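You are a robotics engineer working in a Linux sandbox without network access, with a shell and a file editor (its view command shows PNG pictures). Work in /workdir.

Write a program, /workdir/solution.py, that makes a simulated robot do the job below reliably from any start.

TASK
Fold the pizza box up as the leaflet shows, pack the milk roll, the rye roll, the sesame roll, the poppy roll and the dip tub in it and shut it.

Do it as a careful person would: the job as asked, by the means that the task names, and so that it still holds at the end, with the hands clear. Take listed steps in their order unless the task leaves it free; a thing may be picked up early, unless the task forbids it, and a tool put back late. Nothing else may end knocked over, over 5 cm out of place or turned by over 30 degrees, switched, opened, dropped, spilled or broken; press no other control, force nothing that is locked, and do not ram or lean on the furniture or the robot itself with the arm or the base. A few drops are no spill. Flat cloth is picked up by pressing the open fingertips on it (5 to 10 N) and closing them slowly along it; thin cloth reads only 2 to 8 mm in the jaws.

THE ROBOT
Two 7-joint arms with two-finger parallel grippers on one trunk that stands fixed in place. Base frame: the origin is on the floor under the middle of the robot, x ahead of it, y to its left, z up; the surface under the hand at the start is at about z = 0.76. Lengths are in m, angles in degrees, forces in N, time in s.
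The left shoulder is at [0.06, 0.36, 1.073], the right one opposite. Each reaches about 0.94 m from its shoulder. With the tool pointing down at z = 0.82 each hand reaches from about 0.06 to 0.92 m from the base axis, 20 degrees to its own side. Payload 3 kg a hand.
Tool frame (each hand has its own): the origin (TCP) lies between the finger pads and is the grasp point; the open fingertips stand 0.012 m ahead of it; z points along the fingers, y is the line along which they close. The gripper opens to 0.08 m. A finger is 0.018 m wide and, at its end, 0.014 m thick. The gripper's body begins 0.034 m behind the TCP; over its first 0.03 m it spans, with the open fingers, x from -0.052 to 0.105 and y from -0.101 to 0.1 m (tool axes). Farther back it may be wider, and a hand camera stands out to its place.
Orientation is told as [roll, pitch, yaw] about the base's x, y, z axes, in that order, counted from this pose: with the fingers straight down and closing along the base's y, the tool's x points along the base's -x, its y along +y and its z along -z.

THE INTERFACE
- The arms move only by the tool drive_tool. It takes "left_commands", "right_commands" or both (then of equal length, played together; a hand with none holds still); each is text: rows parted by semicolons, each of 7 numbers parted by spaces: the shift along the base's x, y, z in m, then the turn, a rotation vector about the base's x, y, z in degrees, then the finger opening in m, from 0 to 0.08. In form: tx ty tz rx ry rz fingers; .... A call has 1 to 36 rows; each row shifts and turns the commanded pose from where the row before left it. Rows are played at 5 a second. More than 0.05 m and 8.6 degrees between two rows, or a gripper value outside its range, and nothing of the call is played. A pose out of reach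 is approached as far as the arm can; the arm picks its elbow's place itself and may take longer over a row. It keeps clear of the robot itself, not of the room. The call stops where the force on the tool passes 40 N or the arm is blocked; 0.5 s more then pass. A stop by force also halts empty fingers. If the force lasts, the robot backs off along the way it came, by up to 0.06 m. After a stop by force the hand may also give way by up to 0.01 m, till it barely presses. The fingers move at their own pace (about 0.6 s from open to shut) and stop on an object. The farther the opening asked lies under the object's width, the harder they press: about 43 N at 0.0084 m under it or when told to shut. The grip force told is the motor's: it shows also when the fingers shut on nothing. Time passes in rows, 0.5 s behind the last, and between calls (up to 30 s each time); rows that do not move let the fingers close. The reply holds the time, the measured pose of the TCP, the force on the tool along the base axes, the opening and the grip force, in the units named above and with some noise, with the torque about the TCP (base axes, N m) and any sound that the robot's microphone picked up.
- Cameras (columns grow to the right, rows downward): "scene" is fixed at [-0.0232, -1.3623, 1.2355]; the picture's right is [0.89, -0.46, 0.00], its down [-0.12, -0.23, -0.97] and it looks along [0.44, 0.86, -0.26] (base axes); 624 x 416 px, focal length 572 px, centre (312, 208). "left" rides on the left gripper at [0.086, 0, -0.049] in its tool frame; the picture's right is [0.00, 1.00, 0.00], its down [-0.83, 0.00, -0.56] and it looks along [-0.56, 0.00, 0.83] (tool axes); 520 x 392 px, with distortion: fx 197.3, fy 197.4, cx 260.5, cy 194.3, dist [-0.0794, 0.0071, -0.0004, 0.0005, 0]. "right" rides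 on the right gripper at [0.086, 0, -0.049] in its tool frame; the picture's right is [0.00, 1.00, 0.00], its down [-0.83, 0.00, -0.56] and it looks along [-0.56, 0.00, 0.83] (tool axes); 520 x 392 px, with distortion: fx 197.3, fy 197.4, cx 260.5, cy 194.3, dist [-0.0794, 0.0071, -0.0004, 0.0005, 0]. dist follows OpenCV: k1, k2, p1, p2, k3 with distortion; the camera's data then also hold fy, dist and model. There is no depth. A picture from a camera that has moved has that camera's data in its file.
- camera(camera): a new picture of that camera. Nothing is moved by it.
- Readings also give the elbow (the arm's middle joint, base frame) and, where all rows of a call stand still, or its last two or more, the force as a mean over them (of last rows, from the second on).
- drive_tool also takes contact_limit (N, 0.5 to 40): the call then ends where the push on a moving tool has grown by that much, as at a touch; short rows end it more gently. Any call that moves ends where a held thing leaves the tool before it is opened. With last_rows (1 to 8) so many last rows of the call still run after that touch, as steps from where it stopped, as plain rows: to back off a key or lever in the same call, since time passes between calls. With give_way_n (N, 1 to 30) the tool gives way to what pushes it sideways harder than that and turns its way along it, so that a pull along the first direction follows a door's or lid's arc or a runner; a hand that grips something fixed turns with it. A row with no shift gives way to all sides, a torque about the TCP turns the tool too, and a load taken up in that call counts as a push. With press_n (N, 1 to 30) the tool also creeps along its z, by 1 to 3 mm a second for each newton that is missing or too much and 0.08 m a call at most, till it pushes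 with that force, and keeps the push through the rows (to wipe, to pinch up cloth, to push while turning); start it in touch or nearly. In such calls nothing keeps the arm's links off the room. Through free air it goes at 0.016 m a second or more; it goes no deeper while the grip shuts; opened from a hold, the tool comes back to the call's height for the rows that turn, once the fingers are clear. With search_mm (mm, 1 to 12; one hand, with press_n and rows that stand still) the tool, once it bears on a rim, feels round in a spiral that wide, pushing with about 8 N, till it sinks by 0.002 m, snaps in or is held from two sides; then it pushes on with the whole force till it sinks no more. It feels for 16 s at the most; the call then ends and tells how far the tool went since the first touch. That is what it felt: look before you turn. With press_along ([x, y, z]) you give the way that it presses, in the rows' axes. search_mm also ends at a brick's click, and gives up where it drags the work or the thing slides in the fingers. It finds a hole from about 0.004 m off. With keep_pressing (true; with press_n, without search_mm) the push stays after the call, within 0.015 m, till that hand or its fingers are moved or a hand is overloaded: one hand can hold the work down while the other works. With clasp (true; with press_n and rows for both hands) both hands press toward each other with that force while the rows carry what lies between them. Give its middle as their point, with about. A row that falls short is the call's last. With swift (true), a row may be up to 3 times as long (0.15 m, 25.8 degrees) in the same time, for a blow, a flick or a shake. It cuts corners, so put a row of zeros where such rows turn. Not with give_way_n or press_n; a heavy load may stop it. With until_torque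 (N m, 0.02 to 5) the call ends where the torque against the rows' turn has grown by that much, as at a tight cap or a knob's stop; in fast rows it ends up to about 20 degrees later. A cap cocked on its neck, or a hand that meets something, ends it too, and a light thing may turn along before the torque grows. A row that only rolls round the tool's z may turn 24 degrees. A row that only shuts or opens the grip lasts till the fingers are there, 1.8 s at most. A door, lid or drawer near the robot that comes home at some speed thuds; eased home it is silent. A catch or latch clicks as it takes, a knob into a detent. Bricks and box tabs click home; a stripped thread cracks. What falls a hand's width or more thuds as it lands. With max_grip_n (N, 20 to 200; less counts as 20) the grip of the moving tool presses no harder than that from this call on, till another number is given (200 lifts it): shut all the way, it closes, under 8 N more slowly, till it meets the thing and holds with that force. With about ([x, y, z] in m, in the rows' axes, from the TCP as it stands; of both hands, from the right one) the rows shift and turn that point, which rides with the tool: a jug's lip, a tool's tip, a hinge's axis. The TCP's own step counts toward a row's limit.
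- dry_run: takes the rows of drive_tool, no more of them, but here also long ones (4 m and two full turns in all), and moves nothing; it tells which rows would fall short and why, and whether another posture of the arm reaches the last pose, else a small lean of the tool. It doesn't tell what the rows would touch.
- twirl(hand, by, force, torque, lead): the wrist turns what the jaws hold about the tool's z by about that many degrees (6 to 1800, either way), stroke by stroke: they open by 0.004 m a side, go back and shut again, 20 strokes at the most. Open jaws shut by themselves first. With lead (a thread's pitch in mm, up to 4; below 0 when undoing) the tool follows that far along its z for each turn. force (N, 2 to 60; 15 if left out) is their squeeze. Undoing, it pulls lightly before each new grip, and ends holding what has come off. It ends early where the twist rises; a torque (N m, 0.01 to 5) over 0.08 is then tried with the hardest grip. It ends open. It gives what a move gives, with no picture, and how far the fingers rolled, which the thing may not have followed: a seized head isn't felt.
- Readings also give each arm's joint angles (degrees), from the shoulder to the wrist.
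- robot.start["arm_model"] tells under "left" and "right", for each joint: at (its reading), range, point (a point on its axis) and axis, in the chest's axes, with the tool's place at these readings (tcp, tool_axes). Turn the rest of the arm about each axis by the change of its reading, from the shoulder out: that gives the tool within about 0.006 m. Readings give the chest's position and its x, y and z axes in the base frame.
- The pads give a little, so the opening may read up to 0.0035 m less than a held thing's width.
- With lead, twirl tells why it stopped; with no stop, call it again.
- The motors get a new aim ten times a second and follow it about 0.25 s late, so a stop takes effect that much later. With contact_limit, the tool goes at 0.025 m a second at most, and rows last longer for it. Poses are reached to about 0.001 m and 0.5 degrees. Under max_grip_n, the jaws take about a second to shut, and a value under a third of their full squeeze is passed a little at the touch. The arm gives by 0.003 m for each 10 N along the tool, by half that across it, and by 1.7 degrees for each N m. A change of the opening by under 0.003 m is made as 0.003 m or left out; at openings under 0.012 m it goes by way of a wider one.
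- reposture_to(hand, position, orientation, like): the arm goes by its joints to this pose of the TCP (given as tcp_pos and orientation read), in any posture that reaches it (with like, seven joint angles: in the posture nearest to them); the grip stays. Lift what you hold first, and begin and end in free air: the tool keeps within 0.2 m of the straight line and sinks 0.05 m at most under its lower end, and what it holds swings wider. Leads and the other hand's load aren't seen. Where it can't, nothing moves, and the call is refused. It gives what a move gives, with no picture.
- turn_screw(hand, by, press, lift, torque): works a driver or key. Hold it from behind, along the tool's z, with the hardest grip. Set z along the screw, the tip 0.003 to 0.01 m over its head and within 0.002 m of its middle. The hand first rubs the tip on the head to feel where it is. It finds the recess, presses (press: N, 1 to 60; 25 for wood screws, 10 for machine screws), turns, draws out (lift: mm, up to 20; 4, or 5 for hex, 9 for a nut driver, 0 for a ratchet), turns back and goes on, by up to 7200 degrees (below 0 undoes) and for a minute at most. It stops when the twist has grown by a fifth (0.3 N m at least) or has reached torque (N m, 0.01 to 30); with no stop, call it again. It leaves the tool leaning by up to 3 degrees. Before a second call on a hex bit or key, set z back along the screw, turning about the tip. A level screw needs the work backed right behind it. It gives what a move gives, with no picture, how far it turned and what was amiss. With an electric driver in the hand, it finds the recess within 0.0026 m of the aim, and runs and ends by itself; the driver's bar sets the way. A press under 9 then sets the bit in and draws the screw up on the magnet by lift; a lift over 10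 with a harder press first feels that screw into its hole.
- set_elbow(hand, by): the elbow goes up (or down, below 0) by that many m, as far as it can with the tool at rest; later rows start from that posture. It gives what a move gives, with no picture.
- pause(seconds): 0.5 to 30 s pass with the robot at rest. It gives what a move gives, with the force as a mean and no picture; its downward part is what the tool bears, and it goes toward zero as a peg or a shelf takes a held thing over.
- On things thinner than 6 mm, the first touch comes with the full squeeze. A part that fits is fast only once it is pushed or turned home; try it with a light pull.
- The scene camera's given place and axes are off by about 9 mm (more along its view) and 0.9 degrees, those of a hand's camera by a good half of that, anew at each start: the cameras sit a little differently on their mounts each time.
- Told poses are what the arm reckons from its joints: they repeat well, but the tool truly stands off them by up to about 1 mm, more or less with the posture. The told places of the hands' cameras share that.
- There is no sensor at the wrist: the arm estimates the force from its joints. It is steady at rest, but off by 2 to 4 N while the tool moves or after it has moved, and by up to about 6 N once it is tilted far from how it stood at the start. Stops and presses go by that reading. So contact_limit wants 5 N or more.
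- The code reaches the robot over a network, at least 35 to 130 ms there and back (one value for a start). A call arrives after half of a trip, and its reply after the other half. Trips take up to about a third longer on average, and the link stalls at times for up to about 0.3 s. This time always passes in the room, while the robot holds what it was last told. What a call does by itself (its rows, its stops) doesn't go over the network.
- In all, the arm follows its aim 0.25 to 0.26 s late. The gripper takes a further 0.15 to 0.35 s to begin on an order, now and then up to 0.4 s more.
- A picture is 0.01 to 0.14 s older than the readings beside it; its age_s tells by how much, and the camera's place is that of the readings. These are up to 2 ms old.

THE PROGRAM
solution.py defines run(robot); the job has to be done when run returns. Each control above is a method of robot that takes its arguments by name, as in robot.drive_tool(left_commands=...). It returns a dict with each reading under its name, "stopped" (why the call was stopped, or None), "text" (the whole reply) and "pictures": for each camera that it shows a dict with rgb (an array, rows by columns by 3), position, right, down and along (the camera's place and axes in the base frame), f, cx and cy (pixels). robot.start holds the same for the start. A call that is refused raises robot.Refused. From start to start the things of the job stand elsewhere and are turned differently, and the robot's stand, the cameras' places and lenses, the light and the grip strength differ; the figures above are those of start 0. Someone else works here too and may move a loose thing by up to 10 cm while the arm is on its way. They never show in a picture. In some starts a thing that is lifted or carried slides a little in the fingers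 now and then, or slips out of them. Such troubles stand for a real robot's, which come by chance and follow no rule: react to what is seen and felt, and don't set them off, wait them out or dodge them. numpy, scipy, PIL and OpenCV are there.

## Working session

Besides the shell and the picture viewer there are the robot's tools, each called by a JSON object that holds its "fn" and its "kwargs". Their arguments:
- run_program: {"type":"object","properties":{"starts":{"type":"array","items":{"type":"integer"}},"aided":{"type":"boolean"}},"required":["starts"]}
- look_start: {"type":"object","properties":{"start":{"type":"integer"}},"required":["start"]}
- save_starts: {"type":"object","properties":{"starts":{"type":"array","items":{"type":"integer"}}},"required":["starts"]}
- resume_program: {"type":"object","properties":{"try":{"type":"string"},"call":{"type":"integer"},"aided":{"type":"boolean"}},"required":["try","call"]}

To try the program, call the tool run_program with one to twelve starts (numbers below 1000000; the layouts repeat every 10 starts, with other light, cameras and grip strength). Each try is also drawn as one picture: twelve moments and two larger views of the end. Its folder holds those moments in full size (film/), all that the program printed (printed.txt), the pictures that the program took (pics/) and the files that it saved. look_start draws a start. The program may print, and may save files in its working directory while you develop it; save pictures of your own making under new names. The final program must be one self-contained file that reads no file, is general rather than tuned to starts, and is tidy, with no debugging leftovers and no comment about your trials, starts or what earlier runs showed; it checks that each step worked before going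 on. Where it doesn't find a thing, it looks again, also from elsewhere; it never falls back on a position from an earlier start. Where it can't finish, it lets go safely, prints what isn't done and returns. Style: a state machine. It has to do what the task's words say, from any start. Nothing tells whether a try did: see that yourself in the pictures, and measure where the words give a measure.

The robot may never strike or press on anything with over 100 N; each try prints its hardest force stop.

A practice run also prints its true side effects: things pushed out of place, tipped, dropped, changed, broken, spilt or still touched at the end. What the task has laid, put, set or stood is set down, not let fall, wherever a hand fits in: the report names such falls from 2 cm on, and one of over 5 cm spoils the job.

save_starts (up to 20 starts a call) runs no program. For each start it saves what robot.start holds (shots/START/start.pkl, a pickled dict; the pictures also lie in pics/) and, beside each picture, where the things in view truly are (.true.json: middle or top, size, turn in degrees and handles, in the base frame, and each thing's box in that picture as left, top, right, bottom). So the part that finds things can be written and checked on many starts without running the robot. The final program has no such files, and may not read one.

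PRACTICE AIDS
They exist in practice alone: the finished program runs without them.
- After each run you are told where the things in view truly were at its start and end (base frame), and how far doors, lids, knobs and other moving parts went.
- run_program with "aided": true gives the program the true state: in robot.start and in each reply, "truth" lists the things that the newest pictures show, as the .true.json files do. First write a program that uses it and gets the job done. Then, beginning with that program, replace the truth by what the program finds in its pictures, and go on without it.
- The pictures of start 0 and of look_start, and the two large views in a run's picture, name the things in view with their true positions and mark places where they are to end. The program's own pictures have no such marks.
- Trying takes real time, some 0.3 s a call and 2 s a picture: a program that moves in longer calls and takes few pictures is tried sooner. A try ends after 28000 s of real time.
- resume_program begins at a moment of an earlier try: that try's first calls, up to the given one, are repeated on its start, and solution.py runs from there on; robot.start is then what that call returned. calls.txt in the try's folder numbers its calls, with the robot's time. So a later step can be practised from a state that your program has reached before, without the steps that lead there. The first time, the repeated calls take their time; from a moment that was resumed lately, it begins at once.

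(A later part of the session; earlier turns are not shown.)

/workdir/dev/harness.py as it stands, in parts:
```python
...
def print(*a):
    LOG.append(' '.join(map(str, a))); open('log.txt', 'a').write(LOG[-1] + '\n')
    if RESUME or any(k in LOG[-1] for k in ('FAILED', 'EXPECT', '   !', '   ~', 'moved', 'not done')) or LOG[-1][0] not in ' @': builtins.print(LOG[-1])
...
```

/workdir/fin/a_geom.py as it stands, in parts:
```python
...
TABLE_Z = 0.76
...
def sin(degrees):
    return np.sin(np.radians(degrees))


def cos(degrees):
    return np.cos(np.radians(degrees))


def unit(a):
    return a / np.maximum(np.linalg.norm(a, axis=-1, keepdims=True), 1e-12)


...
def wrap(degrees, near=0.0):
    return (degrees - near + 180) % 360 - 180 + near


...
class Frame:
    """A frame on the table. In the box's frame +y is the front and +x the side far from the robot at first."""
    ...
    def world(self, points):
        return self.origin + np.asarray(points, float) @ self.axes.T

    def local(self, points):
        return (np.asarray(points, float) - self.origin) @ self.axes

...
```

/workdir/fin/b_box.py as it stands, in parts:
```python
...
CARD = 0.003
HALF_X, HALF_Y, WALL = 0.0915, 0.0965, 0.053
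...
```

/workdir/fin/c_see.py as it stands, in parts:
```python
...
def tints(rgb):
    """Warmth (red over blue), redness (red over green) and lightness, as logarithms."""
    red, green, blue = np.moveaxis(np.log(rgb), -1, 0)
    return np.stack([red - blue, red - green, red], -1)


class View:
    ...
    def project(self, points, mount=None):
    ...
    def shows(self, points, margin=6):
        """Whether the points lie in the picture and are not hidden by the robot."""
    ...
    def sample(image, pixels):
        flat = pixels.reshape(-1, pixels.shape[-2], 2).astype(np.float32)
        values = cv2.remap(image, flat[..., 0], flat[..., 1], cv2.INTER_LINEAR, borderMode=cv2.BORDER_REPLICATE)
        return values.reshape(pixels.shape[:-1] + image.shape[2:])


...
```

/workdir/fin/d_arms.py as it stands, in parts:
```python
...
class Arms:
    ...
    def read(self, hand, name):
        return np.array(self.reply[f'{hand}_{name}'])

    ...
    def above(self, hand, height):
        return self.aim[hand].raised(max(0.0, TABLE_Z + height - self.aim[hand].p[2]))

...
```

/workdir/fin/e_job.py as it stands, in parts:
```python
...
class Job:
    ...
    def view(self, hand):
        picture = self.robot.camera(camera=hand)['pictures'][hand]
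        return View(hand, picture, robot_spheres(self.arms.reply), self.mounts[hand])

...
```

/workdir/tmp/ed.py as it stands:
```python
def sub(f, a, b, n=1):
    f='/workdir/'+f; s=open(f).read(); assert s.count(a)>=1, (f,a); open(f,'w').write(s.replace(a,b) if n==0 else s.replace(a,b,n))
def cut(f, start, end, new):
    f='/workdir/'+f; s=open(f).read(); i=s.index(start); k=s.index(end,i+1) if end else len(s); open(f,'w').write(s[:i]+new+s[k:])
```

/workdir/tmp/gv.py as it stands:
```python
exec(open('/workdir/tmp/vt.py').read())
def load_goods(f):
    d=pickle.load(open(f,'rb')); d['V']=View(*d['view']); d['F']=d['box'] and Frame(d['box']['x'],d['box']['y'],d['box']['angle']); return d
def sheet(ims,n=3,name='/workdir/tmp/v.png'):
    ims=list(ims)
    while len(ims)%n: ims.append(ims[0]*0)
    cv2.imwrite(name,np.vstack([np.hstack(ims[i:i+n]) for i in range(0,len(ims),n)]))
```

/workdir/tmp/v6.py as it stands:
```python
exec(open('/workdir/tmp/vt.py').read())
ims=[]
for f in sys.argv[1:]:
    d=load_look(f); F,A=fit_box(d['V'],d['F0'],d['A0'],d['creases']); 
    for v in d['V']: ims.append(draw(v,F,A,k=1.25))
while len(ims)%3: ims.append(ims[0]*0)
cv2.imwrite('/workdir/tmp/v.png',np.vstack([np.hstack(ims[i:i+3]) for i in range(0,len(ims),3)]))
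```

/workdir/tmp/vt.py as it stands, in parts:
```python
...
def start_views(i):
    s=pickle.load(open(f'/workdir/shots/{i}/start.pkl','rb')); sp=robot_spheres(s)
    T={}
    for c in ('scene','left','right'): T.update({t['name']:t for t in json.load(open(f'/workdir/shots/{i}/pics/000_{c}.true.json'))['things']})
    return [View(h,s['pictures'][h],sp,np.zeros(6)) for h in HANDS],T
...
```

```bash
cd /workdir && cat > tmp/newgoods.py <<'E'
TUB = 'dip tub'
ROLLS = {'milk roll': (0.66, 0.17, -0.1), 'rye roll': (0.95, 0.4, -0.7),
         'sesame roll': (1.04, 0.36, -0.28), 'poppy roll': (0.96, 0.27, -0.23)}
GOODS = (*ROLLS, TUB)
BOARD, PIXEL = 0.008, 0.002


class Good(Frame):
    """Where a roll or the tub lies, and the height of what it lies on."""

    def __init__(self, x, y, angle, floor):
        super().__init__(x, y, angle)
        self.floor = floor


def circle(radius, height=0.0, count=36):
    turns = np.arange(count) * 360 / count
    return np.column_stack([radius * cos(turns), radius * sin(turns), np.full(count, height)])


def cushion():
    """Points on a roll: a flattened ball, squarish from above."""
    round_, up = np.meshgrid(np.arange(0, 360, 6), np.arange(-80, 81, 10))
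    wide, tall = ((np.abs(cos(angle)) ** power + np.abs(sin(angle)) ** power) ** (-1 / power)
                  for angle, power in ((round_, 3.3), (up, 2.7)))
    radius = 0.0253 * wide * tall * cos(up)
    return np.stack([radius * cos(round_), radius * sin(round_), 0.012 + 0.0138 * tall * sin(up)], -1).reshape(-1, 3)


def fit_good(view, level, surface, good):
    """The place near a guess where a surface's outline follows a drop of the level best, and how well (up to 1)."""
    eye = view.eye()[0]
    ray = good.world((0, 0, 0.015)) - eye
    pixel, across = np.linalg.norm(ray) / view.picture['f'], unit(np.cross(ray, (1, 0, 0)))
    out = circle(1, count=48)[:, :2] @ np.array([across, np.cross(unit(ray), across)])
    for step, swings in ((0.0018, np.arange(0, 90, 15)), (0.0005, np.arange(-12, 13, 4))):
        grid, gap, fits = step * np.arange(-4, 5), max(step, 1.4 * pixel), []
        shifts = np.stack(np.meshgrid(grid, grid, [0]), -1).reshape(-1, 1, 3)
        for angle in good.angle + swings:
            points = Frame(good.x, good.y, angle).world(surface + (0, 0, good.floor))
            rim = points[((points - eye) @ out.T / ((points - eye) @ ray)[:, None]).argmax(0)]
            inner, outer = (view.sample(level, view.project(rim + shifts + side * gap * out)) for side in (-1, 1))
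            drops = (inner - outer) * view.shows(rim, 2)
            scores = np.tanh(drops / CAP).mean(1)
            i = scores.argmax()
            fits.append((scores[i], np.tanh(drops[i] / 0.06).mean(), Good(*(good.origin + shifts[i, 0])[:2], angle, good.floor)))
        _, quality, good = max(fits, key=lambda fit: fit[0])
    return good, quality


def around(plan, radius):
    """For each pixel of a plan, its values on a circle round it."""
    shifts = (np.float32([[1, 0, x], [0, 1, y]]) for x, y, _ in circle(radius / PIXEL, count=18))
    return np.array([cv2.warpAffine(plan, shift, plan.shape[1::-1]) for shift in shifts])


def find_goods(view, low, high, box):
    """The goods that a view shows between two corners, by name. Rolls are warmer than all round them; the tub has a red rim."""
    tint = cv2.GaussianBlur(tints(view.rgb), (0, 0), 0.8)
    warm, red = tint[..., 0] + LW * tint[..., 2], tint[..., 1].copy()
    points = np.stack(np.meshgrid(*(np.arange(a - 0.036, b + 0.036, PIXEL) for a, b in zip(low, high)), TABLE_Z + 0.023), -1)[:, :, 0]
    rays = unit(points - view.eye()[0])
    usable = (around(view.shows(points, 2).astype(np.float32), 0.024).mean(0) > 0.8) & (rays[..., 2] < -0.55)
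    usable &= (points[..., :2] >= low).all(-1) & (points[..., :2] <= high).all(-1)

    def colour(points):
        return np.median(view.sample(tint, view.project(points)[None])[0], 0)

    def fits(level, surface, rise):
        merit = np.tanh(rise / 0.1).mean(0) * usable
        peaks = (merit > PEAK) & (merit >= cv2.dilate(merit, np.ones((17, 17))))
        for point in points[peaks][np.argsort(-merit[peaks])[:8]]:
            in_box = (np.abs(box.local(point)[:2]) < (HALF_X, HALF_Y)).all()
            floor = CARD if in_box else BOARD if colour(point + circle(0.036, -0.008))[0] > 0.3 else 0.0
            good, quality = fit_good(view, level, surface, Good(*point[:2], 0, floor))
            good.q, good.m = quality, merit.reshape(-1)[np.abs(points - point).sum(-1).argmin()]
            if quality > QUAL:
                yield good, colour(good.world(np.vstack([circle(r, floor + 0.022) for r in (0.006, 0.012, 0.017)])))

    plan = cv2.medianBlur(view.sample(warm, view.project(points)), 3)
    rolls = list(fits(warm, cushion(), np.percentile(around(plan, 0.018), 25, 0) - around(plan, 0.036)))
    misfits = np.array([[np.linalg.norm((seen - known) / (0.1, 0.04, 0.2)) for _, seen in rolls] for known in ROLLS.values()])
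    found = {GOODS[i]: rolls[k][0] for i, k in zip(*linear_sum_assignment(np.minimum(misfits, 4))) if misfits[i, k] < 4}
    for i, k in zip(*linear_sum_assignment(np.minimum(misfits, 4))): rolls[k][0].c = misfits[i, k]
    plan = view.sample(red, view.project(points))
    tubs = fits(red, circle(0.0268, 0.024, 60), around(plan, 0.024) - np.maximum(around(plan, 0.015), around(plan, 0.034)))
    found.update([(TUB, good) for good, seen in tubs if seen[0] < 0.45][:1])
    return found

from scipy.optimize import linear_sum_assignment
CAP=0.2; LW=0.25; PEAK=0.3; QUAL=0.3
E
cat > tmp/g4.py <<'E'
exec(open('/workdir/tmp/gv.py').read())
if 'new' in sys.argv: exec(open('/workdir/tmp/newgoods.py').read())
cases=[]
for f in sorted(glob.glob('/workdir/runs/%s/goods*.pkl'%sys.argv[1])):
    d=load_goods(f)
    if 'state' in d and len(d['true'])==5: cases.append((f[14:-4],d['V'],d['true'],d['F'] or Frame(0,0,0),d['edge'] or (d['true']['milk roll']['centre'][0]-.08),d['state']))
for i in range(20 if 'shots' in sys.argv else 0):
    V,T=start_views(i); cases.append(('shot%d'%i,V[0],T,Frame(0,0,0),T['milk roll']['centre'][0]-.08,'start'))
t0=time.time(); n=0; S=[]; FP=[]
for tag,v,T,box,edge,st in cases:
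    e=v.eye()[0]; R=find_goods(v,(edge,e[1]-.25),(edge+.32,e[1]+.25),box); n+=1
    for k in GOODS:
        t=T[k]; g=Good(*t['centre'][:2],t['yaw'],round(t['foot_top_z'][0]-.76,4))
        ring=g.world([(.027*cos(a),.027*sin(a),g.floor+.018) for a in range(0,360,20)]); vis=v.shows(ring,2).mean()
        dist=np.linalg.norm(e-g.origin); tilt=np.degrees(np.arccos((e[2]-.78)/dist)); r=R.get(k); inbox=abs(g.floor-.003)<.002
        if r is None:
            if vis>.95 and tilt<50 and abs(g.y-e[1])<.24 and not(inbox and st!='stow'): print('MISS',tag,st,k,'dist %.2f tilt %.0f'%(dist,tilt),inbox)
        else:
            err=np.linalg.norm(r.origin-g.origin); q=getattr(r,'q',1),getattr(r,'m',1),getattr(r,'c',0)
            if err<.02 and tilt<50 and vis>.95: S.append((*q,err*1000 if dist<.25 else 0,abs(wrap(4*(r.angle-g.angle)))/4 if dist<.25 and k!=TUB else 0))
            if err>.02: FP.append(q)
            if err>(.004 if dist<.25 else .016) and (err>.02 or tilt<50) or (err<.01 and abs(r.floor-g.floor)>.002 and dist<.3 and tilt<50): print('OFF' if err<.02 else 'FALSE',tag,st,k,'err %.0f q %.2f m %.2f c %.1f dist %.2f tilt %.0f vis %.1f floor %.3f/%.3f'%(err*1000,*q,dist,tilt,vis,r.floor,g.floor))
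print(n,(time.time()-t0)/n,len(S),len(FP)); print(np.round(np.percentile(S,[0,1,5,50,95,99,100],0).T,2))
E
python tmp/g4.py '0[45]*' new shots > tmp/o.txt; wc -l tmp/o.txt; tail -52 tmp/o.txt | cut -c1-130
```

```text
77 tmp/o.txt
FALSE 051_start1/goods269 grasp milk roll err 135 q 0.42 m 0.31 c 1.5 dist 0.34 tilt 64 vis 0.0 floor 0.003/0.003
FALSE 051_start1/goods287 find_good milk roll err 171 q 0.72 m 0.70 c 1.6 dist 0.40 tilt 55 vis 0.0 floor 0.003/0.003
FALSE 051_start1/goods289 grasp milk roll err 385 q 0.37 m 0.34 c 2.1 dist 0.41 tilt 69 vis 0.0 floor 0.008/0.003
FALSE 051_start1/goods292 grasp rye roll err 404 q 0.97 m 1.00 c 2.2 dist 0.46 tilt 80 vis 1.0 floor 0.008/0.003
FALSE 051_start1/goods309 stow milk roll err 182 q 0.45 m 0.60 c 1.9 dist 0.18 tilt 35 vis 0.5 floor 0.008/0.003
OFF 051_start1/goods309 stow sesame roll err 7 q 0.77 m 1.00 c 0.6 dist 0.18 tilt 37 vis 1.0 floor 0.003/0.003
FALSE 051_start1/goods312 find_good milk roll err 116 q 0.33 m 0.38 c 1.6 dist 0.40 tilt 56 vis 0.0 floor 0.003/0.003
FALSE 051_start1/goods314 grasp milk roll err 171 q 0.54 m 0.47 c 1.5 dist 0.34 tilt 64 vis 0.0 floor 0.003/0.003
FALSE 051_start1/goods317 grasp milk roll err 382 q 0.41 m 0.58 c 2.7 dist 0.33 tilt 76 vis 0.0 floor 0.008/0.003
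FALSE 051_start1/goods334 find_good milk roll err 171 q 0.57 m 0.47 c 1.6 dist 0.40 tilt 55 vis 0.0 floor 0.003/0.003
FALSE 051_start1/goods336 grasp milk roll err 172 q 0.45 m 0.48 c 1.6 dist 0.34 tilt 64 vis 0.0 floor 0.003/0.003
OFF 051_start1/goods350 stow sesame roll err 4 q 0.77 m 1.00 c 0.5 dist 0.21 tilt 46 vis 1.0 floor 0.003/0.003
FALSE 051_start2/goods255 grasp sesame roll err 23 q 0.43 m 0.91 c 1.3 dist 0.16 tilt 59 vis 0.9 floor 0.008/0.008
FALSE 051_start2/goods271 stow rye roll err 36 q 0.54 m 0.41 c 1.7 dist 0.31 tilt 60 vis 0.6 floor 0.008/0.008
FALSE 051_start2/goods271 stow sesame roll err 182 q 0.44 m 0.54 c 3.8 dist 0.40 tilt 68 vis 0.6 floor 0.008/0.008
FALSE 051_start2/goods271 stow poppy roll err 109 q 0.58 m 0.56 c 2.5 dist 0.34 tilt 63 vis 1.0 floor 0.008/0.008
FALSE 051_start2/goods274 find_good milk roll err 328 q 0.38 m 0.34 c 1.5 dist 0.38 tilt 53 vis 0.5 floor 0.008/0.003
FALSE 051_start2/goods276 grasp milk roll err 75 q 0.36 m 0.47 c 1.3 dist 0.31 tilt 61 vis 0.9 floor 0.003/0.003
FALSE 051_start2/goods279 grasp milk roll err 317 q 0.34 m 0.41 c 2.1 dist 0.34 tilt 76 vis 0.4 floor 0.008/0.003
FALSE 051_start2/goods295 find_good milk roll err 328 q 0.40 m 0.33 c 1.5 dist 0.38 tilt 53 vis 0.6 floor 0.008/0.003
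FALSE 051_start2/goods297 grasp milk roll err 329 q 0.38 m 0.32 c 1.6 dist 0.36 tilt 65 vis 0.0 floor 0.008/0.003
FALSE 051_start2/goods297 grasp rye roll err 349 q 1.00 m 1.00 c 2.4 dist 0.40 tilt 68 vis 0.0 floor 0.008/0.003
FALSE 051_start2/goods300 grasp milk roll err 262 q 0.41 m 0.51 c 1.8 dist 0.39 tilt 78 vis 0.7 floor 0.008/0.003
FALSE 051_start2/goods321 find_good milk roll err 315 q 0.47 m 0.36 c 1.7 dist 0.38 tilt 53 vis 0.6 floor 0.008/0.003
FALSE 051_start2/goods323 grasp milk roll err 73 q 0.39 m 0.58 c 1.7 dist 0.29 tilt 59 vis 0.1 floor 0.003/0.003
FALSE 051_start2/goods326 grasp milk roll err 323 q 0.36 m 0.48 c 2.6 dist 0.28 tilt 73 vis 0.0 floor 0.008/0.003
FALSE 051_start2/goods344 find_good milk roll err 245 q 0.51 m 0.58 c 1.5 dist 0.38 tilt 52 vis 0.6 floor 0.000/0.003
FALSE 051_start2/goods346 grasp milk roll err 244 q 0.43 m 0.57 c 1.9 dist 0.30 tilt 60 vis 0.0 floor 0.000/0.003
FALSE 051_start2/goods349 grasp milk roll err 252 q 0.33 m 0.60 c 2.1 dist 0.29 tilt 73 vis 0.0 floor 0.008/0.003
FALSE 051_start2/goods352 grasp milk roll err 133 q 0.72 m 0.32 c 2.9 dist 0.27 tilt 56 vis 0.0 floor 0.003/0.003
FALSE 051_start5/goods284 stow milk roll err 158 q 0.51 m 0.55 c 1.8 dist 0.19 tilt 37 vis 1.0 floor 0.008/0.003
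FALSE 051_start5/goods284 stow rye roll err 35 q 0.54 m 0.34 c 0.7 dist 0.32 tilt 61 vis 1.0 floor 0.008/0.008
FALSE 051_start5/goods284 stow poppy roll err 136 q 0.55 m 0.55 c 3.9 dist 0.36 tilt 65 vis 1.0 floor 0.008/0.008
FALSE 051_start5/goods287 find_good milk roll err 337 q 0.44 m 0.35 c 1.6 dist 0.39 tilt 53 vis 0.3 floor 0.008/0.003
FALSE 051_start5/goods289 grasp milk roll err 295 q 0.38 m 0.37 c 2.1 dist 0.31 tilt 60 vis 0.4 floor 0.008/0.003
FALSE 051_start5/goods308 find_good milk roll err 336 q 0.44 m 0.36 c 1.7 dist 0.39 tilt 53 vis 0.3 floor 0.008/0.003
FALSE 051_start5/goods310 grasp milk roll err 339 q 0.40 m 0.34 c 1.7 dist 0.38 tilt 66 vis 0.0 floor 0.008/0.003
FALSE 051_start5/goods313 grasp milk roll err 335 q 0.35 m 0.36 c 1.5 dist 0.40 tilt 78 vis 0.0 floor 0.008/0.003
FALSE 051_start5/goods316 grasp milk roll err 232 q 0.59 m 0.63 c 1.8 dist 0.34 tilt 63 vis 0.0 floor 0.000/0.003
FALSE 051_start5/goods319 grasp milk roll err 251 q 0.37 m 0.52 c 1.8 dist 0.36 tilt 76 vis 1.0 floor 0.000/0.003
FALSE 051_start5/goods337 find_good milk roll err 335 q 0.46 m 0.35 c 1.7 dist 0.39 tilt 53 vis 0.2 floor 0.008/0.003
FALSE 051_start5/goods339 grasp milk roll err 237 q 0.34 m 0.31 c 2.0 dist 0.31 tilt 60 vis 0.0 floor 0.008/0.003
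FALSE 051_start5/goods342 grasp milk roll err 251 q 0.31 m 0.35 c 2.1 dist 0.29 tilt 73 vis 0.0 floor 0.008/0.003
FALSE 051_start5/goods360 find_good milk roll err 270 q 0.50 m 0.56 c 1.7 dist 0.39 tilt 53 vis 0.2 floor 0.000/0.003
FALSE 051_start5/goods362 grasp milk roll err 168 q 0.54 m 0.37 c 1.9 dist 0.33 tilt 62 vis 0.0 floor 0.003/0.003
FALSE 051_start5/goods365 grasp milk roll err 275 q 0.36 m 0.59 c 2.0 dist 0.32 tilt 75 vis 0.0 floor 0.000/0.003
118 0.1313606056116395 271 69
[[ 0.46  0.65  0.9   1.    1.    1.    1.  ]
 [ 0.68  0.92  0.97  1.    1.    1.    1.  ]
 [ 0.    0.    0.    0.5   1.31  1.77  2.43]
 [ 0.    0.    0.    0.    2.38  3.27  6.7 ]
 [ 0.    0.    0.    0.    6.5  14.6  44.  ]]
```

```bash
cd /workdir && python - <<'E'
exec(open('/workdir/tmp/ed.py').read())
f='tmp/newgoods.py'
sub(f,"PEAK=0.3; QUAL=0.3","PEAK=0.8; QUAL=0.6")
cut(f,"        peaks = (merit > PEAK)","            in_box =",'''        merit = cv2.GaussianBlur(merit, (0, 0), 1) + 0.01 * cv2.distanceTransform((merit > PEAK).astype(np.uint8), cv2.DIST_L2, 3)
        while merit.max() > PEAK:
            point = points.reshape(-1, 3)[merit.argmax()]; m = merit.max()
            merit[np.linalg.norm(points - point, axis=-1) < 0.036] = 0
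''')
sub(f,"merit.reshape(-1)[np.abs(points - point).sum(-1).argmin()]","m")
E
python tmp/g4.py '0[45]*' new shots > tmp/o.txt; wc -l tmp/o.txt; tail -52 tmp/o.txt | cut -c1-130
```

```text
17 tmp/o.txt
FALSE 047_start3/goods327 grasp sesame roll err 181 q 1.00 m 1.03 c 1.4 dist 0.24 tilt 67 vis 0.7 floor 0.008/0.003
FALSE 047_start3/goods346 grasp sesame roll err 181 q 1.00 m 1.03 c 1.3 dist 0.24 tilt 67 vis 0.7 floor 0.008/0.003
FALSE 047_start3/goods382 find_good rye roll err 126 q 0.66 m 1.03 c 2.2 dist 0.40 tilt 53 vis 1.0 floor 0.003/0.003
MISS 047_start3/goods398 stow dip tub dist 0.20 tilt 38 True
OFF 051_start0/goods002 survey dip tub err 16 q 0.97 m 0.85 c 0.0 dist 0.52 tilt 43 vis 1.0 floor 0.000/0.000
OFF 051_start1/goods309 stow sesame roll err 7 q 0.77 m 1.04 c 0.6 dist 0.18 tilt 37 vis 1.0 floor 0.003/0.003
OFF 051_start1/goods350 stow sesame roll err 4 q 0.76 m 1.01 c 0.5 dist 0.21 tilt 46 vis 1.0 floor 0.003/0.003
MISS 051_start2/goods366 stow dip tub dist 0.19 tilt 38 True
MISS 051_start5/goods002 survey dip tub dist 0.58 tilt 49 False
MISS 051_start5/goods376 stow dip tub dist 0.19 tilt 36 True
MISS shot19 start dip tub dist 0.48 tilt 47 False
118 0.09350652815931934 267 3
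[[ 0.63  0.7   0.92  1.    1.    1.    1.  ]
 [ 0.81  0.85  0.92  1.04  1.05  1.05  1.05]
 [ 0.    0.    0.    0.5   1.32  1.86  2.44]
 [ 0.    0.    0.    0.    2.46  3.14  6.7 ]
 [ 0.    0.    0.    0.    6.   12.68 44.  ]]
```

```bash
cd /workdir && cat > tmp/g6.py <<'E'
exec(open('/workdir/tmp/gv.py').read())
if 'new' in sys.argv: exec(open('/workdir/tmp/newgoods.py').read())
ims=[]
for a in sys.argv[1:]:
    if a=='new': continue
    r,n=a.split('/'); d=load_goods(glob.glob('/workdir/runs/%s/goods%s.pkl'%(r,n))[0]); v=d['V']; e=v.eye()[0]
    R=find_goods(v,(d['edge'],e[1]-.25),(d['edge']+.32,e[1]+.25),d['F']); im=v.picture['rgb'][...,::-1].copy()
    for k,g in R.items():
        P=v.project(g.world((circle(.0268,.024) if k==TUB else cushion())+(0,0,g.floor))); cv2.polylines(im,[cv2.convexHull(np.round(P*16).astype(np.int32))],True,(255,0,0),1,cv2.LINE_AA,4); cv2.putText(im,k[:2],tuple(P.mean(0).astype(int)),0,.4,(0,0,0))
    ims.append(im)
sheet(ims,3)
E
python tmp/g6.py new 047_start3/327 047_start3/398 051_start1/309 051_start1/350 051_start2/366 051_start5/376
```

```text
(no output)
```

View /workdir/tmp/v.png

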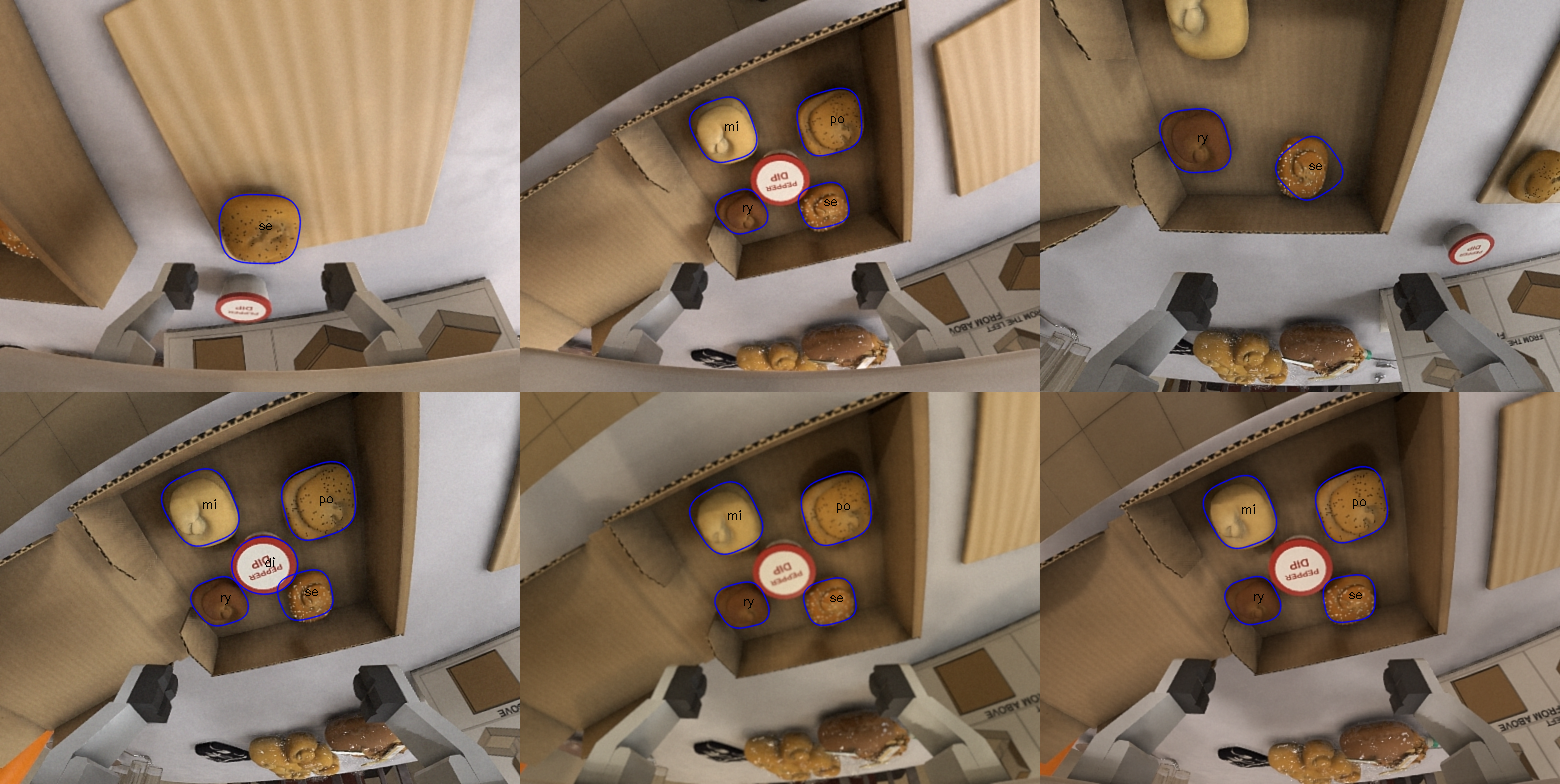

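```bash
cd /workdir && cat > tmp/newgoods.py <<'E'
TUB = 'dip tub'
ROLLS = {'milk roll': (0.66, 0.17, -0.1), 'rye roll': (0.95, 0.4, -0.7),
         'sesame roll': (1.04, 0.36, -0.28), 'poppy roll': (0.96, 0.27, -0.23)}
GOODS = (*ROLLS, TUB)
BOARD, PIXEL = 0.008, 0.002


class Good(Frame):
    """Where a roll or the tub lies, and the height of what it lies on."""

    def __init__(self, x, y, angle, floor):
        super().__init__(x, y, angle)
        self.floor = floor


def circle(radius, height=0.0, count=36):
    turns = np.arange(count) * 360 / count
    return np.column_stack([radius * cos(turns), radius * sin(turns), np.full(count, height)])


def cushion():
    """Points on a roll: a flattened ball, squarish from above."""
    round_, up = np.meshgrid(np.arange(0, 360, 6), np.arange(-80, 81, 10))
    wide, tall = ((np.abs(cos(angle)) ** power + np.abs(sin(angle)) ** power) ** (-1 / power)
                  for angle, power in ((round_, 3.3), (up, 2.7)))
    radius = 0.0253 * wide * tall * cos(up)
    return np.stack([radius * cos(round_), radius * sin(round_), 0.012 + 0.0138 * tall * sin(up)], -1).reshape(-1, 3)


class Sorter:
    """Finds the goods in a view. A roll is warmer than all that lies round it; the tub has a white label in a red rim."""

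    def __init__(self, view):
        self.view, self.eye = view, view.eye()[0]
        self.tint = cv2.GaussianBlur(tints(view.rgb), (0, 0), 0.8)
        self.warm = cv2.medianBlur(self.tint[..., 0] + 0.25 * self.tint[..., 2], 5)
        self.pale = -self.tint[..., 1]

    def colour(self, points):
        return np.median(self.view.sample(self.tint, self.view.project(points)[None])[0], 0)

    def fit(self, is_tub, good):
        """The place near a guess where the outline of a roll or of the tub's label follows an edge best, and how well."""
        view, eye = self.view, self.eye
        level, surface = (self.pale, circle(LABEL, LH, 60)) if is_tub else (self.warm, cushion())
        ray = good.world((0, 0, good.floor + 0.015)) - eye
        pixel, across = np.linalg.norm(ray) / view.picture['f'], unit(np.cross(ray, (1, 0, 0)))
        out = circle(1, count=48)[:, :2] @ np.array([across, np.cross(unit(ray), across)])
        for step, swings in ((0.0018, np.arange(0, 90, 15)), (0.0005, np.arange(-12, 13, 4))):
            grid, gap, fits = step * np.arange(-4, 5), max(step, 1.4 * pixel), []
            shifts = np.stack(np.meshgrid(grid, grid, [0]), -1).reshape(-1, 1, 3)
            for angle in good.angle + swings:
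                points = Frame(good.x, good.y, angle).world(surface + (0, 0, good.floor))
                rim = points[((points - eye) @ out.T / ((points - eye) @ ray)[:, None]).argmax(0)]
                inner, outer = (view.sample(level, view.project(rim + shifts + side * gap * out)) for side in (-1, 1))
                drops = (inner - outer)[:, view.shows(rim, 2)]
                scores = np.tanh(drops / 0.25).sum(1)
                i = scores.argmax()
                fits.append((scores[i], np.tanh(drops[i] / 0.06).sum() / len(out),
                             Good(*(good.origin + shifts[i, 0])[:2], angle, good.floor)))
            _, quality, good = max(fits, key=lambda fit: fit[0])
        return good, quality

    def find(self, is_tub, low, high, box):
        """The rolls, or the tubs, between two corners, each with its colour."""
        view = self.view
        axes = (np.arange(a - 0.036, b + 0.036, PIXEL) for a, b in zip(low, high))
        points = np.stack(np.meshgrid(*axes, TABLE_Z + 0.024), -1)[:, :, 0]
        plan = view.sample(self.pale if is_tub else self.warm, view.project(points))
        inner, outer = (0.012, 0.024) if is_tub else (0.018, 0.036)
        merit = np.tanh((np.percentile(around(plan, inner), 25, 0) - around(plan, outer)) / 0.1).mean(0)
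        merit *= around(view.shows(points, 2).astype(np.float32), 0.024).mean(0) > 0.8
        merit *= (points[..., :2] >= low).all(-1) & (points[..., :2] <= high).all(-1) & (unit(self.eye - points)[..., 2] > 0.55)
        merit = cv2.GaussianBlur(merit, (0, 0), 0.7) + 0.01 * cv2.distanceTransform(np.uint8(merit > 0.8), cv2.DIST_L2, 3)
        while merit.max() > 0.8:
            point = points.reshape(-1, 3)[merit.argmax()]; m = merit.max()
            merit[np.linalg.norm(points - point, axis=-1) < 0.036] = 0
            in_box = (np.abs(box.local(point)[:2]) < (HALF_X, HALF_Y)).all()
            floor = CARD if in_box else BOARD if self.colour(point + circle(0.036, -0.008))[0] > 0.3 else 0.0
            good, quality = self.fit(is_tub, Good(*point[:2], 0, floor))
            good.q, good.m = quality, m
            if quality > 0.6:
                yield good, self.colour(good.world(np.vstack([circle(r, floor + 0.022) for r in (0.006, 0.012, 0.017)])))

    def goods(self, low, high, box, known):
        """The goods between two corners by name. Rolls are told apart by their colour and by where they were last seen."""
        rolls = list(self.find(False, low, high, box))
        costs = np.zeros((len(ROLLS), len(rolls)))
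        for i, (name, colour) in enumerate(ROLLS.items()):
            for k, (roll, seen) in enumerate(rolls):
                misfit = np.linalg.norm((seen - colour) / (0.1, 0.04, 0.2))
                stayed = name in known and np.linalg.norm(known[name].origin - roll.origin) < 0.02
                costs[i, k] = min(0, misfit - 4 - 3 * stayed)
        found = {GOODS[i]: rolls[k][0] for i, k in zip(*linear_sum_assignment(costs)) if costs[i, k] < 0}
        found.update([(TUB, tub) for tub, seen in self.find(True, low, high, box) if seen[0] < 0.4][:1])
        return found


def around(plan, radius):
    """For each pixel of a plan, its values on a circle round it."""
    shifts = (np.float32([[1, 0, x], [0, 1, y]]) for x, y, _ in circle(radius / PIXEL, count=18))
    return np.array([cv2.warpAffine(plan, shift, plan.shape[1::-1]) for shift in shifts])

from scipy.optimize import linear_sum_assignment
LABEL=0.0212; LH=0.026
def find_goods(v,low,high,box): return Sorter(v).goods(low,high,box,{})
E
cat > tmp/g3.py <<'E'
exec(open('/workdir/tmp/g2.py').read().split('if __name__')[0]); exec(open('/workdir/tmp/newgoods.py').read())
def ev(tub):
    E=[]
    for f,v,k,g in data:
        if (k==TUB)!=tub or not v.shows(g.world([(0,0,.02)]))[0] or np.linalg.norm(v.eye()[0]-g.origin)>.25: continue
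        r,s=Sorter(v).fit(tub,Good(g.x+.002,g.y-.002,0,g.floor)); t=unit((g.origin-v.eye()[0])*(1,1,0)); e=(r.origin-g.origin)*1000
        E.append((e@t,np.cross(t,e)[2],wrap(4*(r.angle-g.angle))/4,s))
    E=np.array(E); print(LABEL,LH,len(E),'mean',np.round(E.mean(0),3),'sd',np.round(E.std(0),2),'max',np.round(np.abs(E).max(0),1),'min s',round(E[:,3].min(),2))
ev(False)
for LABEL in (.0205,.0212,.022,.0228):
    for LH in (.025,.026): ev(True)
E
python tmp/g3.py; python tmp/g4.py '0[45]*' new shots > tmp/o.txt; wc -l tmp/o.txt; tail -32 tmp/o.txt | cut -c1-130
```

```text
0.0212 0.026 52 mean [-0.159  0.399 -0.865  0.942] sd [0.87 1.1  7.26 0.11] max [ 1.8  5.1 43.   1. ] min s 0.49
0.0205 0.025 15 mean [ 0.311  0.588 -4.867  1.   ] sd [0.59 0.79 7.77 0.  ] max [ 1.5  1.8 20.   1. ] min s 1.0
0.0205 0.026 15 mean [-0.365  0.595 -1.067  1.   ] sd [0.58 0.74 9.15 0.  ] max [ 1.3  2.  21.   1. ] min s 1.0
0.0212 0.025 15 mean [ 0.52   0.62  -0.933  1.   ] sd [ 0.62  0.79 10.82  0.  ] max [ 1.8  1.8 21.   1. ] min s 1.0
0.0212 0.026 15 mean [-0.273  0.608 -1.867  1.   ] sd [0.58 0.76 8.34 0.  ] max [ 1.1  2.1 16.   1. ] min s 1.0
0.022 0.025 15 mean [ 0.304  0.614 -0.8    1.   ] sd [0.65 0.83 8.85 0.  ] max [ 2.   1.8 16.   1. ] min s 1.0
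0.022 0.026 15 mean [-0.471  0.583  2.2    1.   ] sd [0.62 0.88 8.86 0.  ] max [ 1.1  2.1 19.   1. ] min s 1.0
0.0228 0.025 15 mean [0.405 0.625 0.2   0.999] sd [0.77 0.86 9.12 0.  ] max [ 2.5  2.  20.   1. ] min s 0.99
0.0228 0.026 15 mean [-0.376  0.68  -1.867  0.977] sd [ 0.72  0.85 10.08  0.08] max [ 1.1  1.9 21.   1. ] min s 0.69
17 tmp/o.txt
MISS 047_start3/goods279 stow milk roll dist 0.20 tilt 38 True
FALSE 047_start3/goods327 grasp sesame roll err 181 q 1.00 m 1.04 c 0.0 dist 0.24 tilt 67 vis 0.7 floor 0.008/0.003
FALSE 047_start3/goods346 grasp sesame roll err 181 q 1.00 m 1.04 c 0.0 dist 0.24 tilt 67 vis 0.7 floor 0.008/0.003
FALSE 047_start3/goods362 find_good rye roll err 127 q 0.65 m 1.04 c 0.0 dist 0.40 tilt 53 vis 1.0 floor 0.003/0.003
FALSE 047_start3/goods382 find_good rye roll err 126 q 0.66 m 1.03 c 0.0 dist 0.40 tilt 53 vis 1.0 floor 0.003/0.003
OFF 051_start0/goods002 survey dip tub err 17 q 0.99 m 0.95 c 0.0 dist 0.52 tilt 43 vis 1.0 floor 0.000/0.000
OFF 051_start1/goods309 stow sesame roll err 6 q 0.65 m 1.04 c 0.0 dist 0.18 tilt 37 vis 1.0 floor 0.003/0.003
MISS 051_start2/goods271 stow milk roll dist 0.19 tilt 38 True
MISS 051_start5/goods305 stow rye roll dist 0.19 tilt 37 True
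FALSE 051_start5/goods305 stow sesame roll err 364 q 1.00 m 1.05 c 0.0 dist 0.33 tilt 62 vis 0.0 floor 0.003/0.008
OFF shot0 start dip tub err 16 q 1.00 m 0.98 c 0.0 dist 0.49 tilt 42 vis 1.0 floor 0.000/0.000
118 0.12549983848959712 268 5
[[ 0.65  0.7   0.92  1.    1.    1.    1.  ]
 [ 0.82  0.9   0.98  1.05  1.05  1.05  1.05]
 [ 0.    0.    0.    0.    0.    0.    0.  ]
 [ 0.    0.    0.    0.    2.1   2.81  5.62]
 [ 0.    0.    0.    0.    6.   12.66 39.  ]]
```

```bash
cd /workdir && python - <<'E'
exec(open('/workdir/tmp/gv.py').read()); exec(open('/workdir/tmp/newgoods.py').read())
ims=[]
for a in ('051_start1/goods309','051_start1/goods292','051_start5/goods269'):
    d=load_goods('/workdir/runs/%s.pkl'%a); v=d['V']; t=d['true'][d['good']]; c=v.project(np.array(t['centre'])).astype(int); s=Sorter(v)
    cr=lambda im: cv2.resize(im[c[1]-65:c[1]+65,c[0]-65:c[0]+65],None,fx=2.4,fy=2.4)
    g=lambda x: cv2.cvtColor(np.clip(x*200,0,255).astype(np.uint8),cv2.COLOR_GRAY2BGR)
    ims+=[cr(v.picture['rgb'][...,::-1]),cr(g(s.warm)),cr(g(s.tint[...,0])),cr(g(s.tint[...,2]*.6+1)),cr(g(s.tint[...,1]*2.5))]
sheet(ims,5)
E
```

```text
(no output)
```

View /workdir/tmp/v.png

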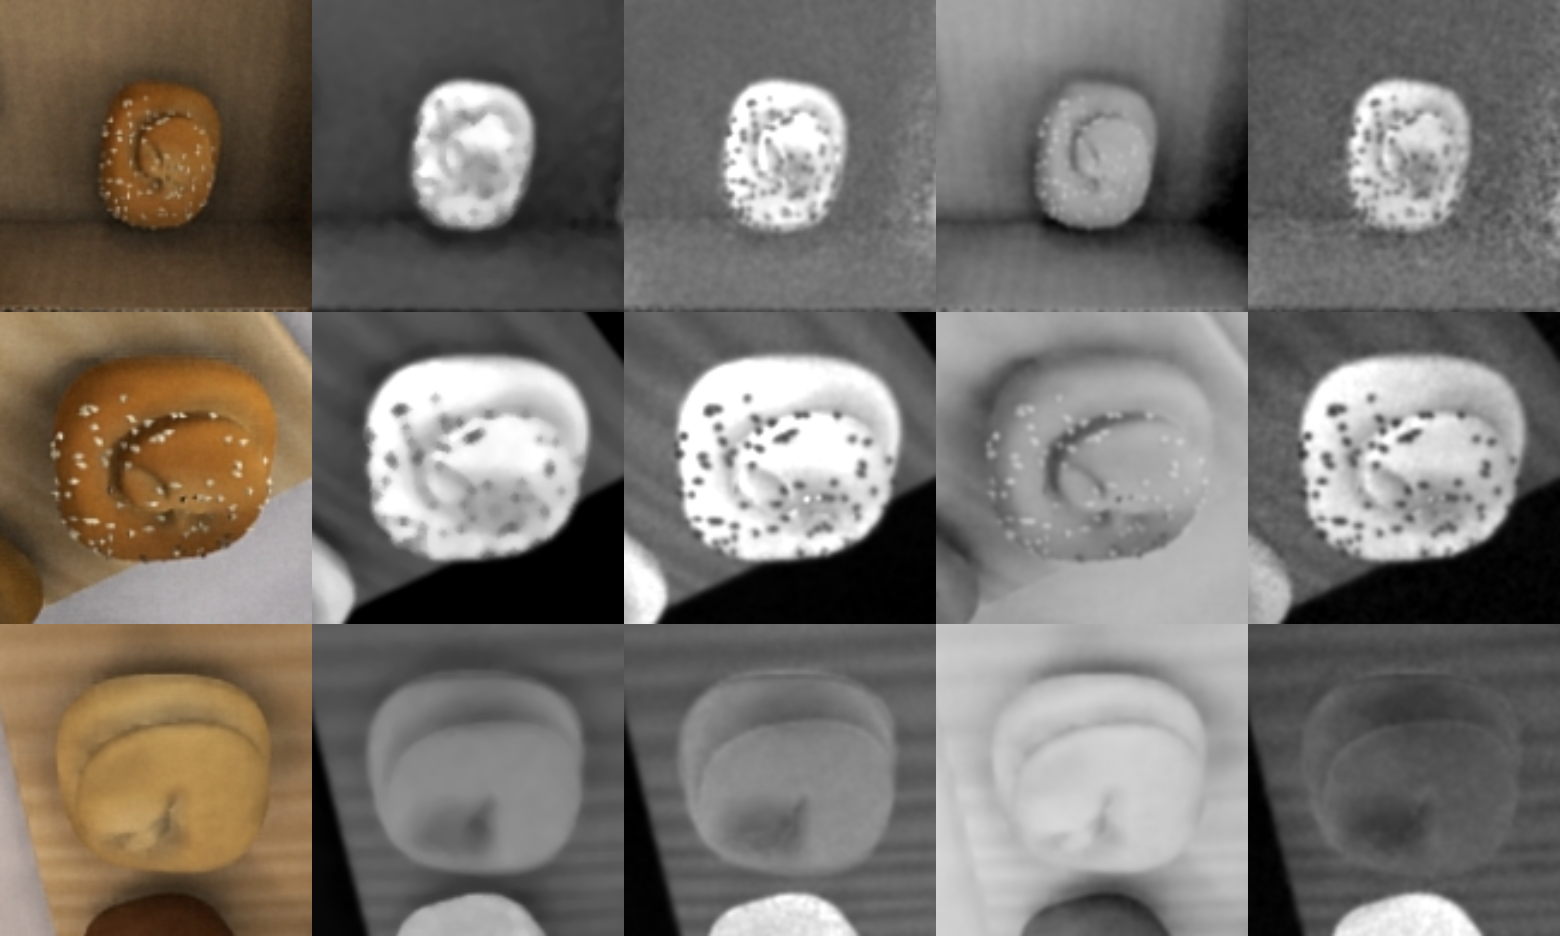

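```bash
cd /workdir && cat runs/051_start1/log.txt | grep -v "grip\|carried\|lies" | cut -c1-150 | head -60; for r in 051_start2 051_start5 051_start0; do echo $r; grep "look" runs/$r/log.txt | tail -7 | cut -c1-150; done
```

```text
@0 survey
   look 15 (0.627 -0.153 -14.7) err 0.5 0.2 0.1 | 
@15 place_blank
   look 21 (0.565 -0.148 -2.8) err -0.1 1.6 0.0 | 
@21 place_blank
   look 27 (0.448 -0.148 0.9) err 0.1 0.7 -0.3 | 
@27 place_blank
@27 start_far_side
   look 30 (0.448 -0.148 0.9) err 0.6 0.3 -0.1 | 
   look 37 (0.448 -0.148 0.9) err 0.6 0.5 -0.2 | 
   look 52 (0.471 -0.148 -0.9) err 0.9 1.1 0.1 | sf 22/?
@52 near_side
   look 73 (0.473 -0.147 -1.9) err 0.6 1.0 0.3 | sn 87/? sf 23/? enF -26/-26 enB -30/-28
@73 far_side
   look 91 (0.472 -0.149 -2.1) err 1.4 0.6 -0.3 | sn 87/87 sf 88/88 efF -29/-30 efB -28/-26
@91 back_ears
   look 102 (0.530 -0.163 0.2) err 1.2 0.6 0.1 | sn 87/? sf 89/?
   look 116 (0.531 -0.165 0.2) err 1.8 1.2 -0.1 | sn 82/84 sf 84/84 efB 87/86 enB 87/87
@116 front_ears
   look 127 (0.448 -0.163 0.0) err 0.9 1.1 -0.1 | sn 82/? sf 89/?
   look 139 (0.448 -0.163 0.0) err 0.9 1.0 0.4 | sn 82/? sf 85/? efF 87/87 enF 87/84
@139 square_sides
   look 149 (0.447 -0.163 0.2) err 0.7 0.3 -0.0 | sn 90/? sf 89/?
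@149 front_wall
   look 162 (0.451 -0.162 -0.9) err 1.8 -0.4 -0.2 | fw 40/?
@162 inner_wall
@167 lock_tabs
   look 185 (0.450 -0.163 -0.9) err 0.6 0.9 0.1 | fw 87/90
@185 back_wall
   look 193 (0.640 -0.150 -90.0) err -0.9 -0.1 0.4 | 
@200 flap
@207 wings
@220 square_wings
squeezed [array(0.0086), array(0.0059)]
@226 turn_back
   look 231 (0.604 -0.146 -90.2) err -0.6 -0.4 0.1 | 
   look 242 (0.516 -0.120 0.0) err -0.4 0.7 -0.3 | bw 24/? flap 52/49 wn 94/92 wf 91/91
@242 find_good
@245 grasp
@258 stow
@264 find_good
@267 grasp
@278 stow
@284 find_good
@287 grasp
@303 stow
@309 find_good
@312 grasp
@325 stow
@331 find_good
@334 grasp
@344 stow
@350 find_good
@350 raise_lid
   look 355 (0.516 -0.120 0.0) err -0.4 0.4 -0.3 | bw 24/? flap 52/49 wn 94/92 wf 91/91
@361 tuck_flap
   peek 366 65 [6. 1.] 0.1 bw 90 lid 61 flap 49 wn 92 wf 91 [-1. -0. -1.] [ 0. -2.  4.]
   peek 369 flap in [6. 1.] 0.1 bw 87 lid 68 flap 106 wn 92 [-1.  3.  0.] [-0. -5.  2.]
   peek 372 72 [6. 1.] 0.3 bw 86 lid 74 flap 105 wn 92 [-1.  2.  1.] [ 0. -5.  4.]
   peek 375 80 [6. 1.] 0.3 bw 87 lid 81 flap 92 wn 92 [-1.  1.  1.] [-1. -5.  4.]
051_start2
   look 151 (0.397 -0.182 0.2) err 0.2 1.2 0.4 | sn 71/? sf 88/?
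   look 163 (0.400 -0.180 -0.3) err -0.1 0.8 -0.1 | fw 40/?
   look 190 (0.401 -0.178 -0.2) err -0.6 1.0 -0.0 | fw 85/90
   look 198 (0.589 -0.150 -89.9) err -0.5 -1.7 0.5 | 
   look 236 (0.604 -0.144 -90.0) err -0.4 -1.8 0.3 | 
   look 247 (0.501 -0.118 0.0) err -1.6 1.1 0.3 | bw 24/? flap 50/50 wn 93/92 wf 91/92
   look 371 (0.501 -0.118 0.0) err -1.6 0.9 0.3 | bw 24/? flap 51/50 wn 93/92 wf 91/92
051_start5
   look 165 (0.544 -0.185 0.0) err 2.3 -2.3 0.2 | fw 39/?
   look 204 (0.543 -0.186 0.0) err 1.8 -1.1 0.2 | fw 79/90
   look 212 (0.652 -0.152 -89.8) err 1.0 -6.3 0.3 | 
   look 250 (0.624 -0.148 -89.6) err -2.9 -5.6 0.6 | 
   look 261 (0.611 -0.113 0.0) err 1.5 -5.7 0.3 | bw 24/? flap 60/49 wn 94/92 wf 94/92
   look 381 (0.611 -0.113 0.0) err 1.3 -5.8 0.3 | bw 24/? flap 76/49 wn 93/92 wf 93/92
   look 412 (0.612 -0.138 -1.9) err 3.5 -1.6 1.0 | lid 88/54
051_start0
   look 113 (0.532 -0.237 0.1) err 1.1 -0.5 0.1 | sn 84/84 sf 85/85 efB 87/87 enB 87/86
   look 124 (0.448 -0.233 0.2) err 0.6 0.5 0.2 | sn 85/? sf 90/?
   look 138 (0.449 -0.232 0.0) err -0.3 1.2 0.2 | sn 85/? sf 85/? efF 87/85 enF 87/86
   look 148 (0.448 -0.232 0.0) err 0.5 0.6 0.2 | sn 89/? sf 90/?
   look 161 (0.451 -0.231 -0.9) err 1.3 0.8 0.1 | fw 40/?
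   look 186 (0.451 -0.232 -0.9) err -0.1 0.4 0.2 | fw 88/90
   look 194 (0.639 -0.155 -89.7) err -0.8 -0.0 0.6 | 
```

```bash
cd /workdir && python tmp/v6.py runs/051_start5/look204.pkl runs/051_start5/look212.pkl runs/051_start5/look261.pkl runs/051_start2/look151.pkl 2>&1 | tail -3; python - <<'E'
import cv2
im=cv2.imread('/workdir/tmp/v.png'); print(im.shape); cv2.imwrite('/workdir/tmp/v.png',im[:980])
E
```

```text
(1470, 1950, 3)
```

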